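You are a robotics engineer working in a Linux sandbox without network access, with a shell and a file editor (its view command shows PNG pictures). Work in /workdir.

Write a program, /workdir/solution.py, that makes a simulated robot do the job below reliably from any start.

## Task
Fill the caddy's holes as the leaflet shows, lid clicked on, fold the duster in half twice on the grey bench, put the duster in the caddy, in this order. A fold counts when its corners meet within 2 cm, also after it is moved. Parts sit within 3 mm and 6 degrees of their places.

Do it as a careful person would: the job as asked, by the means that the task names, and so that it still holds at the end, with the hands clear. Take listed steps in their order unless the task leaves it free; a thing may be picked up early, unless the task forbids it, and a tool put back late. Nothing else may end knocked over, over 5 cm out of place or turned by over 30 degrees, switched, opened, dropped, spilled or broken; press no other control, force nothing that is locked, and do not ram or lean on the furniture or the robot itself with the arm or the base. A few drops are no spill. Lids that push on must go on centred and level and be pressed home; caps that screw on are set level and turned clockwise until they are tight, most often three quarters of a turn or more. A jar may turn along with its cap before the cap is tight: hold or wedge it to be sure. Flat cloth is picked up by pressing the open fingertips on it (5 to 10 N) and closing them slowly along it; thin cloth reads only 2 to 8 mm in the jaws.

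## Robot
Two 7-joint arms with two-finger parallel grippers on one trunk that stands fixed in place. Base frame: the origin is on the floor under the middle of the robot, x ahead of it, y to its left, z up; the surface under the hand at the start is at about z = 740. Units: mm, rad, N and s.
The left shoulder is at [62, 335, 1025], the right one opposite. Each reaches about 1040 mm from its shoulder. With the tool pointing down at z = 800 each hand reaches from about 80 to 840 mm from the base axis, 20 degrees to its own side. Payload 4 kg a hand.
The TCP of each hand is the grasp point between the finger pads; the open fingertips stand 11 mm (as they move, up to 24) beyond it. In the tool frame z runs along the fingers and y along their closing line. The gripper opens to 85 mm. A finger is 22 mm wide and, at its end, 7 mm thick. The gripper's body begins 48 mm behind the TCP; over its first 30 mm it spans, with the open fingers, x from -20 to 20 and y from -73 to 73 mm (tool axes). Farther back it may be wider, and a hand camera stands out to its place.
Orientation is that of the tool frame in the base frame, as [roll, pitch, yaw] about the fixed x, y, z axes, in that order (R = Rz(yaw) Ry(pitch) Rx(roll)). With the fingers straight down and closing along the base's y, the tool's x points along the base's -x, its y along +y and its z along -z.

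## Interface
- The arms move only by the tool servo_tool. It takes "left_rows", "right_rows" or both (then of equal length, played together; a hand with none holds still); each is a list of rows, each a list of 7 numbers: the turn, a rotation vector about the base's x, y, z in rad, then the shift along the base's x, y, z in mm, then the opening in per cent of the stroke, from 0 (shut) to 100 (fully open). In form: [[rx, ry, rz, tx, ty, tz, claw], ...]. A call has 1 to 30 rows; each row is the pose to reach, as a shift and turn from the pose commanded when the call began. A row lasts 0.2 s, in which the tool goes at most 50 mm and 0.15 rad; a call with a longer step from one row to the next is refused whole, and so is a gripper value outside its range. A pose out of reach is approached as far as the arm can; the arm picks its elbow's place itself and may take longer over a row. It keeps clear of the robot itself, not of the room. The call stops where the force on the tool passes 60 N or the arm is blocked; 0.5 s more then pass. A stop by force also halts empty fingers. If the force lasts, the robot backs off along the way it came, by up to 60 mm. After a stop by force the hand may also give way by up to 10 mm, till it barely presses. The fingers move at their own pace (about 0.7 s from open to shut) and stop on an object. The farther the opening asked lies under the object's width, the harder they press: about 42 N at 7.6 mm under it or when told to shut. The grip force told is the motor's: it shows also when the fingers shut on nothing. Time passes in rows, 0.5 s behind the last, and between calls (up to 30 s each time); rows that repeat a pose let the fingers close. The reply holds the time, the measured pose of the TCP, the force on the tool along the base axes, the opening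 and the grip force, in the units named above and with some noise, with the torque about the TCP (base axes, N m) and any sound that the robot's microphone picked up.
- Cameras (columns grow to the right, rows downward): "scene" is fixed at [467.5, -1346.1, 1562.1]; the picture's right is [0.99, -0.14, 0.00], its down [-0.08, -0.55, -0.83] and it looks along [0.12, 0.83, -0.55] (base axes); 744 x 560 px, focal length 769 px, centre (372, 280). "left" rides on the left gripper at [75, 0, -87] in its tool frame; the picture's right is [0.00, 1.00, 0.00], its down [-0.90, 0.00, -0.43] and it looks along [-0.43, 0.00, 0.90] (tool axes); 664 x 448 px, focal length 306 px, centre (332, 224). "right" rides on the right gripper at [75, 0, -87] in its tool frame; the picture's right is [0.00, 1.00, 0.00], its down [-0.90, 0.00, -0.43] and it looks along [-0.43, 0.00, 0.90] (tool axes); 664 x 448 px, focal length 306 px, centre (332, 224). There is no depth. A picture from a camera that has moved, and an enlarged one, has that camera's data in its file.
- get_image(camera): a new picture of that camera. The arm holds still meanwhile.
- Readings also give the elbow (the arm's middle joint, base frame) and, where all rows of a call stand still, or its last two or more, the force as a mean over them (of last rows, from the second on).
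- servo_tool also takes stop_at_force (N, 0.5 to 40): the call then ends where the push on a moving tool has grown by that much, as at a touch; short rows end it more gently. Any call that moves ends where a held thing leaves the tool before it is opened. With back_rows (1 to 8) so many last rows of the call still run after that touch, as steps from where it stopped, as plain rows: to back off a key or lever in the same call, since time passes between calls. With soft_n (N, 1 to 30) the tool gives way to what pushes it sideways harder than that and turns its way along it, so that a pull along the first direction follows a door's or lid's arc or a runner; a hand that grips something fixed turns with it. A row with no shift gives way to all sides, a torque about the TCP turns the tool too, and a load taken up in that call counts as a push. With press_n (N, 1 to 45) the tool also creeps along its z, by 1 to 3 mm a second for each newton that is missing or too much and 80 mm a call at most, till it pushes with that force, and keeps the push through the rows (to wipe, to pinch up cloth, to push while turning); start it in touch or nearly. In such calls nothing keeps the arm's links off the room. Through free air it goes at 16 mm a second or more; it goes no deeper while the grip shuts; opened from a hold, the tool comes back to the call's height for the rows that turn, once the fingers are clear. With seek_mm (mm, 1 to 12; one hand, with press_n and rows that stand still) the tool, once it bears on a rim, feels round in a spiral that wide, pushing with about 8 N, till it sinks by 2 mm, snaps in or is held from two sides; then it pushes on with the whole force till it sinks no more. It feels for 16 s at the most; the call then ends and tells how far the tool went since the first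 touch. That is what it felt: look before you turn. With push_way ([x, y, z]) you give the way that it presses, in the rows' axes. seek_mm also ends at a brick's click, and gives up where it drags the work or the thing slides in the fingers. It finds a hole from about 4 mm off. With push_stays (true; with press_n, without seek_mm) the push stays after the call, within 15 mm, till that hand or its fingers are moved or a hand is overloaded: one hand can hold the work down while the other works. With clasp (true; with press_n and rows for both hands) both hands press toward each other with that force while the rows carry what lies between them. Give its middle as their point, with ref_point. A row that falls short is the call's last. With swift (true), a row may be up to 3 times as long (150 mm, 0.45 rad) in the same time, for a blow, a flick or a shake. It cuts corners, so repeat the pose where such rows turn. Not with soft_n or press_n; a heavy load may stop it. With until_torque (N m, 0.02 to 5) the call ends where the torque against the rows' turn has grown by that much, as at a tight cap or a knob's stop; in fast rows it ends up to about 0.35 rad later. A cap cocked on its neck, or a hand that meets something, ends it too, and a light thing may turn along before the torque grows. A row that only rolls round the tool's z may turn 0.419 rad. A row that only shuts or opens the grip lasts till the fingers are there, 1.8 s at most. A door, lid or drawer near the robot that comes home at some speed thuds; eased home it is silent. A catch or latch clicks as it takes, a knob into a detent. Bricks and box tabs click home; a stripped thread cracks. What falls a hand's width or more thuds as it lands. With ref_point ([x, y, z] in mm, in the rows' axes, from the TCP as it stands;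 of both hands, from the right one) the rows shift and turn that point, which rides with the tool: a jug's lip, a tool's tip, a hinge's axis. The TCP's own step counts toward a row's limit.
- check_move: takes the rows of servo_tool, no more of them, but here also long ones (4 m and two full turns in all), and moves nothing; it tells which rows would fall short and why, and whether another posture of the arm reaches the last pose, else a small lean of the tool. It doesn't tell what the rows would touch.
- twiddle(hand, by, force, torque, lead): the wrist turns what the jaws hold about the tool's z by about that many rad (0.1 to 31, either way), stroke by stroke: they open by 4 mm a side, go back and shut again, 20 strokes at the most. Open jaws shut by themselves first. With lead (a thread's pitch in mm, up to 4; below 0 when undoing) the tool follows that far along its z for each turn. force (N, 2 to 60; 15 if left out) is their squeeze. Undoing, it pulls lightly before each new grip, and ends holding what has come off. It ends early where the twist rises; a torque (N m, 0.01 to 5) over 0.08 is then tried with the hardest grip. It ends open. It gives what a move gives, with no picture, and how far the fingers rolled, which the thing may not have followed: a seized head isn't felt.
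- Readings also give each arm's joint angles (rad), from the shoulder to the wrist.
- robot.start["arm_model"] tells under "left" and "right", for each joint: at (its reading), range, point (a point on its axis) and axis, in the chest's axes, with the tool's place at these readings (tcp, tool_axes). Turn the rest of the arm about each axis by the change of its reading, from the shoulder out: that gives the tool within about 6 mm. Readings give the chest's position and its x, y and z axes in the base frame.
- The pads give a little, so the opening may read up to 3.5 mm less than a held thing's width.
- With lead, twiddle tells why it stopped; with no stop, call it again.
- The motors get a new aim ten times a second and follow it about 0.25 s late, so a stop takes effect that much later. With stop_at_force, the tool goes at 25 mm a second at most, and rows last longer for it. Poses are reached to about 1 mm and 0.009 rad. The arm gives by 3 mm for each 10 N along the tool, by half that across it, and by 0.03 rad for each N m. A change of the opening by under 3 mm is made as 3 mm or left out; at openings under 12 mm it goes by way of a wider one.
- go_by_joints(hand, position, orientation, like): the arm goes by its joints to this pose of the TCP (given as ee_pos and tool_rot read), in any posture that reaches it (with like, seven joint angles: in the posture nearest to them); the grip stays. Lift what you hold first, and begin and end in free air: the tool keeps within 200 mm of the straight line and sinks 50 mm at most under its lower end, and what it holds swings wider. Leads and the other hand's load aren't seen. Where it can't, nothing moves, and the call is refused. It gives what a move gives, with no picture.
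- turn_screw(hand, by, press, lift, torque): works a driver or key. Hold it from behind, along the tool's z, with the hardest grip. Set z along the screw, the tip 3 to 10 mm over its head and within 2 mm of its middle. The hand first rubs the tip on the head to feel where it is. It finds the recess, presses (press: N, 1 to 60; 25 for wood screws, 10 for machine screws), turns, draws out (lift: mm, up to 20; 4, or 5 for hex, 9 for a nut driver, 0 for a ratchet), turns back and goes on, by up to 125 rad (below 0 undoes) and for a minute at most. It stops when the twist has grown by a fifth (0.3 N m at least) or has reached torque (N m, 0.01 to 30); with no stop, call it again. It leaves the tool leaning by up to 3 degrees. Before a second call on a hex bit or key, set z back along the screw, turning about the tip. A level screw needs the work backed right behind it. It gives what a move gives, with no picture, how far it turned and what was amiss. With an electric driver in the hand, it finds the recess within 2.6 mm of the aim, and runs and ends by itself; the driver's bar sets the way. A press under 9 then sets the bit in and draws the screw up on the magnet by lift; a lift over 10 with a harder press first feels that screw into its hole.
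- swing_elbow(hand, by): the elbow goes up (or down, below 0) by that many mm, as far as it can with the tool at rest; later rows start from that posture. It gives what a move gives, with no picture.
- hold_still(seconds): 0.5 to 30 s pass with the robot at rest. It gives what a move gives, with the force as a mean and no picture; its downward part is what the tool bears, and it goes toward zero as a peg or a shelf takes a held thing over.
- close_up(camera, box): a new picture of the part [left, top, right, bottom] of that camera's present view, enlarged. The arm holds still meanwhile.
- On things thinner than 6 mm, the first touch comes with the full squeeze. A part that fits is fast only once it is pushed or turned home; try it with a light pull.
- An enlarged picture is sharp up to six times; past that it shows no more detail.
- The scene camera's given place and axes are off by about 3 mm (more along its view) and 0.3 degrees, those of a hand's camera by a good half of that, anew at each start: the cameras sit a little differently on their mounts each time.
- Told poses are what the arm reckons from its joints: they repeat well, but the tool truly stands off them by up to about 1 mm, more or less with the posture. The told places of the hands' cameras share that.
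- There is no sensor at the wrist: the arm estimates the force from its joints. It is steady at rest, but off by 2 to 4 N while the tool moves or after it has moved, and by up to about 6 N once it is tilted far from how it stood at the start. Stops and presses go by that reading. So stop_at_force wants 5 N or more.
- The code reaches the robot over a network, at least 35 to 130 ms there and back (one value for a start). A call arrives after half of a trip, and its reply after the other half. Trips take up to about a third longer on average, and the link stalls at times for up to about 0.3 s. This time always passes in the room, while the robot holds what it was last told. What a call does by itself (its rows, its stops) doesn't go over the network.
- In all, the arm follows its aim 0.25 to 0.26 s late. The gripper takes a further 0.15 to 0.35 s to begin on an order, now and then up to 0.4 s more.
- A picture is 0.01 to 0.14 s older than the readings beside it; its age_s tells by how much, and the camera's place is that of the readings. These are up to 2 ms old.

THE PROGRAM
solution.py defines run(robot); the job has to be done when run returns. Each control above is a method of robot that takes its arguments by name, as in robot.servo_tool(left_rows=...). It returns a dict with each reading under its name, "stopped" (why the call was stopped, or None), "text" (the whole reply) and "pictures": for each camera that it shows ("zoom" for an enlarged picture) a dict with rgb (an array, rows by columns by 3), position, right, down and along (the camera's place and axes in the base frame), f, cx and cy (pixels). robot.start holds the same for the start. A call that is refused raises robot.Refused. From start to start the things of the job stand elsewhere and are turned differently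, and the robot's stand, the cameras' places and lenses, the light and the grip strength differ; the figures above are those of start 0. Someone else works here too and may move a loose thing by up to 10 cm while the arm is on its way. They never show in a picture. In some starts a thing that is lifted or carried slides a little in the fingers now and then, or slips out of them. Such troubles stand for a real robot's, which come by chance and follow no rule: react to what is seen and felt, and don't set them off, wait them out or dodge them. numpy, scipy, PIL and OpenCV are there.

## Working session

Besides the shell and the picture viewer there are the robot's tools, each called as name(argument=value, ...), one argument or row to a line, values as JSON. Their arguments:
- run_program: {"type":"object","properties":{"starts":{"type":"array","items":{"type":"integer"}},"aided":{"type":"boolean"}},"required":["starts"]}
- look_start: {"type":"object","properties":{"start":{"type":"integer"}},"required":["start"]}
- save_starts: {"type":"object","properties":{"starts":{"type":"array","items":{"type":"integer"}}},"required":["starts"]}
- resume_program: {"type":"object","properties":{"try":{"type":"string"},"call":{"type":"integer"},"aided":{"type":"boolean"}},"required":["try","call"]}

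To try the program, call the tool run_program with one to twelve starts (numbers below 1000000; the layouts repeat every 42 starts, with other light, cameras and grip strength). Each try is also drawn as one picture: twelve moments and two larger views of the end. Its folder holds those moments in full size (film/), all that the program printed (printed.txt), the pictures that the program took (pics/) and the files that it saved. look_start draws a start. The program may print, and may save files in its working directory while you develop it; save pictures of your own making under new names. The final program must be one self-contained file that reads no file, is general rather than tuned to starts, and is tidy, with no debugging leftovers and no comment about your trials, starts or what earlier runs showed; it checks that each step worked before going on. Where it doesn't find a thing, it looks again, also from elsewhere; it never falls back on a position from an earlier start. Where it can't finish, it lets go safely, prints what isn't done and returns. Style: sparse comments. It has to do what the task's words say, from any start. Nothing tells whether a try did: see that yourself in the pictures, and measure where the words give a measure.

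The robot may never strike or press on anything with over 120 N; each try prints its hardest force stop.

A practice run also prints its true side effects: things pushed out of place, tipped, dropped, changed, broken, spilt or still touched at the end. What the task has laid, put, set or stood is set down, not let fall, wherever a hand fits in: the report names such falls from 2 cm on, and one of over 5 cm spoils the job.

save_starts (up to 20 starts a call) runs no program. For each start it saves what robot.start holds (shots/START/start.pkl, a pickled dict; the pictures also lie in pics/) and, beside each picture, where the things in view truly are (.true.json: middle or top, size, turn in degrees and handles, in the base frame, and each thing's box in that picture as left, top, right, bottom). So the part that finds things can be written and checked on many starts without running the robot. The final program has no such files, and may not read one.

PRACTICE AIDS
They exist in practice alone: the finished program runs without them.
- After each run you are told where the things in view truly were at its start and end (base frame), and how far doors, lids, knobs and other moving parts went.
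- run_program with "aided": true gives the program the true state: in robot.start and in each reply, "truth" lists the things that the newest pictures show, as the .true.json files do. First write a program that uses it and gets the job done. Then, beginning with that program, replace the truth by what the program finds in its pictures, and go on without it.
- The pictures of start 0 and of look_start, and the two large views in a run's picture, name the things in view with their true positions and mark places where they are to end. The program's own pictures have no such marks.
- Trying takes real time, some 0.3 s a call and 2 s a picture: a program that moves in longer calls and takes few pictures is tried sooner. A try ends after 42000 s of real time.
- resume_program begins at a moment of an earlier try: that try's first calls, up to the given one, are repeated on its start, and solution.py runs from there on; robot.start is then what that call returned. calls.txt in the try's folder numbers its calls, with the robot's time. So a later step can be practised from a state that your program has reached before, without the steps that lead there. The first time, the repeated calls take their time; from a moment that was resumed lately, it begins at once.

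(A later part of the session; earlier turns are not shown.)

```bash
cd /workdir && ls && wc -l src/*.py dev/*.py && cat solution.py && cat dev/load.py && cat dev/aids.py
```

```text
dev
pics
runs
shots
solution.py
src
start0
tmp
   314 src/a_motion.py
   386 src/b_vision.py
   377 src/c_world.py
   447 src/d_parts.py
    72 src/e_outline.py
   232 src/f_cloth.py
   278 src/g_brink.py
   306 src/h_duster.py
   113 dev/aids.py
     8 dev/ed.py
    75 dev/env.py
    21 dev/folds.py
     6 dev/load.py
    46 dev/mock.py
    15 dev/mont.py
    14 dev/passes.py
    21 dev/rel.py
    24 dev/t_close.py
    21 dev/t_wide.py
  2776 total
import os; os.environ['OPENBLAS_NUM_THREADS']='1'
import sys; sys.path.insert(0,'/workdir/dev')
import load; load.load(globals())
def run(robot):
    place=restore(robot) if robot.start['clock']>1 else None
    if place is None:
        place=Workplace(Rig(robot)); place.extra=None
        place.find_parts(place.survey())
        f=Filler(place); f.fill(); print(len(f.fitted),end=' | ')
        for h in HANDS: place.park(h)
        checkpoint(place,'filled')
    d=Duster(place); d.__dict__.update(place.extra or {})
    d.once=robot.start['clock']>1
    try: d.put_away()
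    except Enough: pass
import glob
G={'__name__':'sol'}
def load(g):
    for f in sorted(glob.glob('/workdir/src/*.py')):
        exec(compile(open(f).read(),f,'exec'),g)
    exec(compile(open('/workdir/dev/aids.py').read(),'aids','exec'),g)
import time as _time, pickle as _pickle
np.set_printoptions(precision=1,suppress=True,linewidth=200)
def truth(rig,name):
    for t in rig.state.get('truth') or []:
        if t['name']==name: return t
def corners(rig):
    t=truth(rig,'duster')
    return None if t is None else np.array(t['own_corners'])
def zoom_scene(rig,p,r=250):
    v=View(rig.robot.start['pictures']['scene']) if 'scene' in rig.robot.start['pictures'] else View(_pickle.load(open('/workdir/shots/%d/start.pkl'%(startno()%42),'rb'))['pictures']['scene'])
    rig._sv=v
    c=v.project(p); s=r*v.f/norm(p-v.origin)
    return rig.look('scene',[max(0,c[0]-s*1.33),max(0,c[1]-s),min(744,c[0]+s*1.33),min(560,c[1]+s)])
def show(rig,tag):
    t=truth(rig,'duster')
    print(tag,'t=%.0f'%rig.state['clock'],'real %.0f'%(_time.time()-_T0),'w',rig.width('left'),rig.width('right'),None if t is None else (np.array(t['own_corners']).astype(int).tolist(),t['lies_open'],{k:v for k,v in t.items() if k not in('name','centre','corners','own_corners','lies_open','box')}),rig.state['stopped'] or '')
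_T0=_time.time()
_RIG=[None]
def note(*a):
    r=_RIG[0]
    s=' '.join(('%.2f'%x if isinstance(x,float) else np.array2string(x,precision=2 if abs(x).max()<20 else 1) if isinstance(x,np.ndarray) and x.size else str(x)) for x in a).replace('\n','')
    if r is None: print(s); return
    with open('notes.txt','a') as f: f.write('[%d t%.0f] %s\n'%(getattr(r,'_n',0),r.state.get('clock',0),s))
_STD=('clock','left_','right_','chest','left joints','right joints','taken')
_call0=Rig.call
def _call(self,name,**a):
    _RIG[0]=self; self._n=getattr(self,'_n',0)+1; t0=_time.time()
    try: r=_call0(self,name,**a)
    except Exception as e:
        note('REFUSED',name,str(e.__cause__)[:300]); raise
    extra=' | '.join(l for l in r['text'].split('\n') if not l.startswith(_STD) and 'times; it has' not in l and not (l.startswith('hardest press') and l==getattr(self,'_hp',None)))
    for l in r['text'].split('\n'):
        if l.startswith('hardest press'): self._hp=l
    hs=[h for h in HANDS if h+'_rows' in a or a.get('hand')==h]
    with open('trace.txt','a') as f:
        f.write('%d t%.1f (%.0fs) %s %s '%(self._n,self.state['clock'],_time.time()-_T0,name,{k:(len(v) if k.endswith('_rows') and isinstance(v,list) else v) for k,v in a.items()}))
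        for h in hs:
            hd,ln=split_axes(self.axes(h)); f.write('%s %s hd%.0f lean%s w%.1f F%s J%s '%(h[0],self.pos(h),math.degrees(hd),np.round(np.degrees(ln)),self.width(h),self.force(h),np.array(self.state[h+'_joint angles'])))
        t=truth(self,'duster')
        if t and hs: f.write(' C%s'%np.array(t['own_corners']).astype(int).tolist())
        f.write(' '+extra+'\n')
    if extra and 'changed by as much as was asked' not in extra and not (extra.startswith('stops so far') and '|' not in extra): note('  >>',extra[:260])
    if 'camera' in a:
        c=a['camera']
        with open('views.pkl','ab') as f: _pickle.dump((self._n,c,(self.pos(c),self.axes(c),self.width(c),self.mount[c]) if c in HANDS else None,self.cast.get(c),{k:v for k,v in self.state.items() if k not in('pictures','text','arm_model')}),f)
    return r
Rig.call=_call
def checkpoint(place,tag,extra=None):
    r=place.rig
    _pickle.dump(dict(n=r._n,extra=extra,sig=np.r_[r.pos('left'),r.pos('right'),r.state['clock']],lens={h:__import__('types').SimpleNamespace(size=v.size,f=v.f,centre=v.centre) for h,v in r.lens.items()},claw=r.claw,mount=r.mount,cast=r.cast,place={k:v for k,v in place.__dict__.items() if k!='rig'}),open('cp_%s.pkl'%tag,'wb'))
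    note('CHECKPOINT',tag)
TN={'can':'blue polish can','lid':'can lid','stick':'white lime stick','bar':'red rouge bar','brush':'dabbing brush'}
def true_hold(rig,hand,name,origin,axes):
    t=truth(rig,TN[name])
    if not t: return ''
    d=np.array(t['centre'])-origin-SIZES[name][1]/2*axes[:,2]
    return 'TRUE(tool) %s tilt %s pitch %.1f'%(rig.axes(hand).T@d,t['tilt'],rig.axes(hand)[2,0])
def restore(robot):
    import glob
    for f in sorted(glob.glob('/workdir/runs/*/cp_*.pkl'))[::-1]:
        d=_pickle.load(open(f,'rb'))
        if 'sig' in d and abs(np.array(d['sig'])-np.r_[robot.start['left_ee_pos'],robot.start['right_ee_pos'],robot.start['clock']]).max()<2.5:
            r=Rig(robot); r.claw,r.mount,r.cast,r.lens,r._n=d['claw'],d['mount'],d['cast'],d['lens'],d['n']
            p=Workplace(r); p.__dict__.update(d['place']); p.extra=d.get('extra'); _RIG[0]=r; note('restored',f); return p
def cnote(c,tag):
    t=truth(c.rig,'duster'); k=np.array(t['own_corners'])
    note(tag,k.astype(int).tolist(),'sides',[int(norm(k[i]-k[i-1])) for i in range(4)],'open',t['lies_open'],'top',t['top_z'],'w',c.rig.width('left'),c.rig.width('right'))
def startno():
    import os,re
    return int(re.search(r'start(\d+)',os.getcwd()).group(1))

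def tipinfo(rig,t):
    k=corners(rig); d=np.linalg.norm(k[:,:2]-t[:2],axis=1); j=int(d.argmin())
    return (j,int(d[j]))
def expno():
    n=int(open('/workdir/tmp/exp').read()); open('/workdir/tmp/exp','w').write(str(n+1)); return n
def true_gap(rig,folds):
    k=corners(rig); D=np.linalg.norm(k[:,None]-k,axis=2)
    return float(D.max() if folds==2 else min(max(D[0,1],D[2,3]),max(D[0,3],D[1,2])))
class Enough(Exception): pass
def dev_neat(d,outline,frame,size,verdict):
    rig=d.rig; d.count=getattr(d,'count',0)+1; tray=d.place.ground(frame)!=BENCH_Z
    if d.folds or verdict: checkpoint(d.place,'f%d_%d'%(d.folds+tray,d.count),{k:v for k,v in d.__dict__.items() if k in('middle','folds','open_side')})
    g=0
    if d.folds:
        g=true_gap(rig,d.folds); k=corners(rig)
        pts=[out_of(frame,(size/2-12)*(u,v)) for u in (-1,1) for v in (-1,1)]
        pts.sort(key=lambda p:np.linalg.norm(k[:,:2]-p,axis=1).min())
        for p in pts[:3-d.folds] if g<70 else []:
            for h in HANDS: rig.peer(h,at(p,CLOTH_Z),55)
        for p in pts[:3-d.folds] if g<90 else []:
            h='left' if p[1]>0 else 'right'
            try:
                d.place.overlook(p,230,(),0.55*unit(frame[:2]-p)); rig.peer(h,at(p,CLOTH_Z),55); note('INSPECT',d.folds+tray,p,frame,size,g)
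            except Failed as e: note('INSPECT failed',e)
    note('NEAT',d.folds+tray,size,float(outline.area/size.prod()),verdict,'gap',g)
    print('%d:%s'%(d.folds+tray,'%d'%g if d.folds else '%.2f'%(outline.area/CLOTH**2)),end=' ')
    if d.folds+tray<3 and (_time.time()-_T0>DEV_LIMIT+600*(d.folds>0 and g<20) ): raise Enough()
    if d.folds and g>=20 and getattr(d,'once',0): raise Enough()
    return verdict if d.folds==0 else g<20
DEV_LIMIT=2300
import builtins as _b
def print(*a,**k):
    if not (a and 'trying again' in str(a[0])): _b.print(*a,**k)
def dev_held(h):
    for hd in HANDS:
        if h.rig.claw[hd]<3: h.rig.peer(hd,h.tip(hd),50)
    cnote(h,'HELD %s %s'%(h.tip('left'),h.tip('right')))
def dev_trouble(d,t):
    note('TROUBLE',t); d.troubles=getattr(d,'troubles',[])+[str(t)]
    if len(d.troubles)>3 and len(set(d.troubles[-4:]))==1: raise Enough()
def tz(rig,name):
    t=truth(rig,TN[name]); return t and (t['centre'][2],t.get('tilt'))
```

```bash
cd /workdir && cat src/e_outline.py src/f_cloth.py
```

```text
CLOTH = 312.0
HALF = CLOTH / 2
CLOTH_Z = BENCH_Z + 1.5
Tip = collections.namedtuple("Tip", "point outward angle doubt index")


class Outline:
    """The duster's outline on the bench: anticlockwise points 2 mm apart round what all views show as yellow."""

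    def __init__(self, views, middle, z=CLOTH_Z, least=3000):
        steps = np.arange(-380, 380.0)
        places = at(middle, z) + np.dstack([*np.meshgrid(steps, steps), np.zeros((len(steps),) * 2)])
        pixels = [view.project(places).astype(np.float32) for view in views]
        seen = np.array([cv2.remap(view.open, p, None, cv2.INTER_LINEAR) > 0.99 for view, p in zip(views, pixels)])
        self.masks = [view.yellow().astype(np.float32) for view in views]
        yellow = np.array([cv2.remap(mask, p, None, cv2.INTER_LINEAR) for mask, p in zip(self.masks, pixels)])
        cover = cv2.GaussianBlur(np.where(seen, yellow, 1).min(0) * seen.any(0), (0, 0), 1.5) > 0.5
        contours = cv2.findContours(cover.astype(np.uint8), cv2.RETR_EXTERNAL, cv2.CHAIN_APPROX_NONE)[0]
        if not contours or max(map(cv2.contourArea, contours)) < least:
            raise Failed("the duster is not in sight")
        columns, rows = max(contours, key=cv2.contourArea)[::-1, 0].T
        self.views = views
        self.whole = ndimage.minimum_filter(seen.any(0), 9, mode="constant")[rows, columns].all()
        rough = ndimage.gaussian_filter1d(places[rows, columns, :2], 1.5, axis=0, mode="wrap")
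        run = np.r_[0, np.cumsum(np.linalg.norm(np.diff(rough, axis=0), axis=1))]
        self.points = np.stack([np.interp(np.arange(0, run[-1], 2), run, axis) for axis in rough.T], 1)
        moments = cv2.moments(self.points.astype(np.float32))
        self.area = moments["m00"]
        self.middle = np.array([moments["m10"], moments["m01"]]) / self.area

    def arm(self, index, first, last):
        """A point, the direction and the roughness of the stretch from first to last millimetre after a point."""
        some = self.points.take(index + np.arange(first // 2, last // 2, np.sign(last - first)), 0, mode="wrap")
        _, spread, directions = np.linalg.svd(some - some.mean(0), full_matrices=False)
        return some.mean(0), directions[0] * np.sign(directions[0] @ (some[-1] - some[0])), spread[1] / math.sqrt(len(some))

    def tip(self, index):
        """A point of the outline, with the doubt that it is a flat corner: about 1 for a sure one, 3 for an even chance."""
        point, angles = self.points[index], []
        for reach in (100, 44):
            (_, back, rough), (_, ahead, rougher) = self.arm(index, -4, -reach), self.arm(index, 4, reach)
            angles.append(((bearing(back) - bearing(ahead)) % (2 * math.pi), max(rough, rougher)))
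        (wide, roughness), (angle, _) = angles
        outward = bearing(-back - ahead)
        near = self.points.take(index + np.arange(-30, 31), 0, mode="wrap")
        fringe = near[:, None] - across(np.gradient(near, axis=0).T).T[:, None] * np.arange(0.5, 8, 0.5)[:, None]
        fringe = np.dstack([fringe, np.full(fringe.shape[:2], CLOTH_Z)])
        spill = sum(sample(mask, view.project(fringe)).sum(1).mean() for mask, view in zip(self.masks, self.views))
        fan = [at(point - r * way(outward + a * angle), CLOTH_Z) for r in range(14, 60, 4) for a in np.linspace(-0.35, 0.35, 7)]
        shading = np.mean([sample(cv2.GaussianBlur(view.tones[..., 2], (0, 0), 1.2), view.project(fan)).std() for view in self.views])
        doubt = 0.8 * abs(wide - math.pi / 2) + 0.3 * abs(angle - math.pi / 2) + 0.2 * roughness + 0.25 * spill + 9 * min(shading, 0.2)
        return Tip(point, outward, angle, doubt, index)

    def tips(self):
        before, after = (np.roll(self.points, k, 0) - self.points for k in (9, -9))
        angles = (np.arctan2(*before.T[::-1]) - np.arctan2(*after.T[::-1])) % (2 * math.pi)
        return [self.tip(i) for i in np.flatnonzero((angles < 2.5) & (angles == ndimage.minimum_filter1d(angles, 21, mode="wrap")))]

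    def corner(self, near, within):
        """The point that stands out most round a corner of about this place and direction."""
        close = np.linalg.norm(self.points - near[:2], axis=1) < within + 25
        point = self.points[np.argmax(np.where(close, self.points @ way(near[2]), -math.inf))]
        if norm(point - near[:2]) > within:
            raise Failed("the duster's corner is not where it should be")
        return point

    def box(self, yaw):
        """The frame, turned nearly by yaw, and the size of the tightest rectangle."""
        yaw += wrap(math.radians(cv2.minAreaRect(self.points.astype(np.float32))[2]) - yaw, math.pi / 2)
        local = np.array(into(np.array([0, 0, yaw]), self.points))
        note("box", np.ptp(local, axis=1), self.area / np.ptp(local, axis=1).prod())
        return at(out_of(np.array([0, 0, yaw]), (local.min(1) + local.max(1)) / 2), yaw), np.ptp(local, axis=1)
PRESS = {"press_n": 10, "push_way": [0, 0, -1]}
LIGHT_PRESS = {**PRESS, "press_n": 5}
RNG = __import__('random').Random()


def tip_pose(tip, axes, width=2.0):
    """The pose of a hand whose fingertips are at a point."""
    return tip - fingertip(width) * axes[:, 2] + (8 * abs(axes[2, 0]) + (width / 2 + 6) * abs(axes[2, 1])) * UP, axes


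def gap(balls, others):
    return float((np.linalg.norm(balls[:, None, :3] - others[:, :3], axis=2) - others[:, 3] - balls[:, 3:]).min())


def posed_arm(hand, pos, axes, width, joints=None):
    joints = plain_posture(hand, pos, axes) if joints is None else joints
    return np.r_[placed(hand_balls(width), pos, axes), forearm_balls(hand, joints)]


def moved(spot, start, goal):
    """Where a spot (x, y, yaw) gets to as it rides with a frame from start to goal."""
    return at(out_of(goal, into(start, spot)), spot[2] + goal[2] - start[2])


def ahead(frame, by):
    return frame + at(by * way(frame[2]), 0)


def corners_of(edge, length):
    """The corners at the right and at the left end of an edge."""
    return [at(out_of(edge, (0, side * length / 2)), edge[2] + side * math.pi / 4) for side in (-1, 1)]


def corner_spot(tip, edge):
    """Where to pinch a corner so that the ridge runs along the held edge."""
    side = math.copysign(math.pi / 4, wrap(tip.outward - edge))
    return at(tip.point - 39 * way(tip.outward - side) - 22 * way(tip.outward + side), tip.outward + side)


def carrying(hand, spot, height, tilt=0.0):
    """The cost and the pose of the easy way nearest to a tilt to have the fingertips over a spot (x, y, heading)."""
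    outward = unit(spot[:2] - SHOULDER[hand][:2])
    poses = [(abs(lean), tip_pose(at(spot, BENCH_Z + height), leaning(spot[2], tilt + lean * outward))) for lean in np.arange(-4, 12) / 10]
    return cheapest([(lean + 2 * strain(hand, *pose) ** 6, pose) for lean, pose in poses])


def splay(spots, hand, more):
    """The lean that keeps a hand off the other one."""
    inward = spots.get(OTHER[hand], spots[hand])[:2] - spots[hand][:2]
    return unit(inward) * max(0.0, 240 - norm(inward)) / 420 + more * unit(unit(inward) - [0, SIDE[hand]])


class Hands:
    """Pinches cloth up, carries it and lets it go. A spot is x, y and the heading of a hand."""

    def __init__(self, place):
        self.place, self.rig = place, place.rig
        self.opening = 60.0

    def tip(self, hand):
        return self.rig.pos(hand) + fingertip(self.rig.width(hand)) * self.rig.axes(hand)[:, 2]

    def fault(self, routes, width):
        """By how much the arms would miss their room or their reach on these routes."""
        rig, tracks = self.rig, {hand: [] for hand in routes}
        for legs in zip(*(rig.legs(hand, goals) for hand, goals in routes.items())):
            count = max(2 + int(length / 35 + angle / 0.25) for _, length, angle in legs)
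            for hand, (pose, _, _) in zip(routes, legs):
                tracks[hand] += map(pose, np.linspace(0, 1, count)[1:])
        arms, worst = {hand: itertools.repeat(self.place.arm_balls(hand)) for hand in HANDS}, 0.0
        for hand, poses in tracks.items():
            postures = rehearse(hand, rig.joints(hand), poses)
            arms[hand] = [posed_arm(hand, *pose, width, joints) for pose, joints in zip(poses, postures)]
            worst = max(worst, 2 - self.place.clearance(np.concatenate(arms[hand])), 60 * (max(map(joint_strain, postures)) - 1.3))
            worst > 0 and note("FAULT", hand, self.place.clearance(np.concatenate(arms[hand])), max(postures, key=joint_strain), int(np.argmax(list(map(joint_strain, postures)))), len(postures))
        min(map(gap, arms["left"], arms["right"])) < 12 and note("FAULT gap", min(map(gap, arms["left"], arms["right"])), np.argmin(list(map(gap, arms["left"], arms["right"]))), len(poses))
        return max(worst, 12 - min(map(gap, arms["left"], arms["right"])))

    def approaches(self, poses):
        """Routes for both hands to their poses: straight, or with one hand coming in last from its own side."""
        yield {hand: [pose] for hand, pose in poses.items()}
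        for share, late in itertools.product((0.3, 0.7), HANDS):
            pos, axes = poses[late]
            aside = pos + share * (PARK[late][0] - pos)
            swing = wrap(bearing(aside - SHOULDER[late]) - bearing(pos - SHOULDER[late]))
            yield {late: [(aside, turn(swing * UP) @ axes), poses[late]], OTHER[late]: [poses[OTHER[late]]] * 2}

    def go(self, poses, claw):
        """Brings both empty hands to their poses."""
        rig = self.rig
        for allowed in (0, 6):
            for hand in HANDS:
                self.place.straighten(hand, 25 - 3 * allowed)
            routes = next((one for one in self.approaches(poses) if self.fault(one, claw) <= allowed), None)
            if routes:
                rig.follow(routes, dict.fromkeys(HANDS, claw))
                if all(rig.is_at(hand, *poses[hand]) for hand in HANDS):
                    return
            self.withdraw()
        raise Failed("the hands did not reach their places")

    def withdraw(self):
        """Takes the hands away from each other and parks them."""
        for hand in sorted(HANDS, key=lambda hand: self.fault({hand: [PARK[hand]]}, STROKE)):
            route = {hand: [(0.6 * self.rig.pos(hand) + 0.4 * PARK[hand][0], None)]}
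            if self.fault(route, self.rig.width(hand)) <= 8:
                self.rig.follow(route)
            self.place.park(hand)

    def stances(self, hand, spot, heading):
        """The ways to set a hand's fingertips on a spot, as (cost, axes, balls)."""
        found = []
        for pitch in (0, 0.1, -0.1, 0.2, -0.2, 0.4, -0.4, 0.6, -0.6, 0.8):
            pos, axes = tip_pose(at(spot, BENCH_Z), leaning(heading, pitch * way(spot[2])), self.opening)
            effort = max(strain(hand, pos, axes), strain(hand, pos + 70 * UP, axes))
            if effort < 1:
                balls = posed_arm(hand, pos, axes, self.opening)
                room = self.place.clearance(balls)
                balls[-4:, 3] += (15, 28, 35, 35)  # the elbow may sag
                if room > 4:
                    found.append((1.5 * effort ** 2 + max(2 * pitch, -5 * pitch) + max(0, 15 - room) / 6, axes, balls))
        return found

    def plan(self, spots, ends):
        """The cost and the (spot, axes) of the best pinches at these spots, or half a turn from them, that can be taken to the ends."""
        choices = []
        for hand, spot in spots.items():
            choices.append([])
            for swing in ([0, 0, 0], [0, 0, math.pi]):
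                roll = wrap(spot[2] + swing[2] - bearing(spot[:2] - SHOULDER[hand][:2]))
                last = roll + ends[hand][2] - spot[2] - wrap(bearing(ends[hand] - SHOULDER[hand]) - bearing(spot - SHOULDER[hand]))
                stances = self.stances(hand, spot, spot[2] + swing[2]) if abs(last) < 2.3 else []
                later = carrying(hand, ends[hand] + swing, 0)[0] if stances else math.inf
                if later < 2.5:
                    choices[-1] += [(cost + later + 0.2 * (abs(roll) + abs(last)), spot + swing, *rest) for cost, *rest in stances]
        for chosen in sorted(itertools.product(*choices), key=lambda some: sum(option[0] for option in some)):
            if len(chosen) == 1 or gap(chosen[0][3], chosen[1][3]) > 18:
                return sum(option[0] for option in chosen), {hand: option[1:3] for hand, option in zip(spots, chosen)}
        return math.inf, None

    def over(self, plan, height):
        return {hand: tip_pose(at(spot, BENCH_Z + height), axes, self.opening) for hand, (spot, axes) in plan.items()}

    def stroke(self, shifts, opening, rows, **options):
        """Moves the fingertips evenly along the bench while the jaws go to an opening."""
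        rig = self.rig
        rig.play({hand: [(rig.pos(hand) + t * at(shift, 0), rig.axes(hand), rig.claw[hand] + t * (opening - rig.claw[hand]))
                         for t in np.minimum(np.arange(1, rows + 2) / rows, 1)] for hand, shift in shifts.items()}, **options)

    def lift(self, hands, by=70, speed=120):
        self.rig.follow({hand: [(self.rig.pos(hand) + by * UP, None)] for hand in hands}, speed=speed)

    def touch(self, plan, thickness, press):
        for height, speed in ((thickness + 6, 80), (thickness, 14)):
            self.rig.follow({hand: [pose] for hand, pose in self.over(plan, height).items()}, speed=speed)
        self.rig.jaws(dict.fromkeys(plan, self.opening), 1, **press)

    def pinch(self, plan, shifts):
        """Presses the open fingertips on their spots, shuts them along the bench and lifts what they have gathered."""
        rig = self.rig
        self.touch(plan, 1, PRESS)
        self.stroke(shifts, 0, 11, **PRESS)
        for _ in range(2):
            stuck = {hand: rig.width(hand) for hand in plan if rig.width(hand) > 20}
            if stuck:
                rig.claw.update(stuck)
                rig.jaws(dict.fromkeys(stuck, 0), 7, **PRESS)
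        before = [rig.width(h) for h in plan]
        self.lift(plan, 40, 60)
        note("pinched", before, [rig.width(h) for h in plan], [round(float(rig.axes(h)[2, 0]), 1) for h in plan])
        self.check_hold(plan)
        if max(map(rig.width, plan)) > 12:
            raise Failed("the jaws jammed on the duster")

    def check_hold(self, hands):
        if min(map(self.rig.width, hands)) < 0.5:
            raise Failed("the duster is not in the jaws")

    def sweep(self, choices, speed=130, tilt=0.0):
        """Carries the cloth through the first list of stops that the arms have room for; a stop is a height and spots."""
        for stops, more in itertools.product(choices, (0, 0.15, 0.3, 0.5)):
            routes = {hand: [carrying(hand, spots[hand], height, tilt + splay(spots, hand, more))[1] for height, spots in stops]
                      for hand in stops[0][1]}
            if self.fault(routes, 2) <= 10 * more:
                break
        else:
            raise Failed("the arms have no room to carry the duster")
        try:
            self.rig.reach(routes, speed=speed)
        finally:
            self.check_hold(routes)

    def release(self, hands, direction, depth, rise=4):
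        """Lets a held edge slide off the leading fingers and wipes it down with the others."""
        steps = (0, 0), (0, 0), (0, 1), (3, 4), (depth + 15, rise), (depth + 20, 80)
        routes = {hand: [(self.rig.pos(hand) + at(forward * direction, up), None) for forward, up in steps] for hand in hands}
        self.rig.follow(routes, dict.fromkeys(hands, 26), 40)

    def span(self):
        return norm(self.tip("left") - self.tip("right"))

    def stretch(self, most):
        """Takes the hands apart in small steps until the cloth between them pulls; the first steps show the slack reading."""
        rig, span, pulls = self.rig, self.span(), []
        line, poses = unit(self.tip("left") - self.tip("right")), {hand: (rig.pos(hand), rig.axes(hand)) for hand in HANDS}
        for now in np.arange(min(span, most) - 20, most + 1, 8):
            rig.play({hand: [(pos + (now - span) / 2 * SIDE[hand] * line, axes, 0)] * 3 for hand, (pos, axes) in poses.items()})
            self.check_hold(HANDS)
            pulls.append((rig.force("right") - rig.force("left")) @ line / 2)
            if len(pulls) > 3:
                before, pull = pulls[-2:] - np.median(pulls[1:-1])
                if pull > 2.2 or min(before, pull) > 1:
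                    break
        note("pulls", span, now, np.array(pulls))
        return now - 10

    def let_go(self, middle):
        """Sets down whatever the hands hold of the duster round a place."""
        rig = self.rig
        shut = [hand for hand in HANDS if rig.claw[hand] == 0]
        full = [hand for hand in shut if rig.width(hand) > 0.5]
        held = np.mean([self.tip(hand) for hand in full], 0) if full else at(middle, BENCH_Z)
        if held[2] > BENCH_Z + 60:
            for share, height in ((1, 25), (0.6, 60), (0.3, 60), (1, 200)):
                spots = {hand: at(self.tip(hand)[:2] + share * (middle - held[:2]), split_axes(rig.axes(hand))[0]) for hand in shut}
                routes = {hand: [carrying(hand, spots[hand], h)[1] for h in (held[2] - BENCH_Z, height)] for hand in shut}
                if self.fault(routes, 50) <= 2:
                    rig.follow(routes, speed=120)
                    break
        if shut:
            rig.jaws(dict.fromkeys(shut, 50), 3)
        rig.follow({hand: [(at(rig.pos(hand), max(rig.pos(hand)[2], 870)), None)] for hand in HANDS})
```

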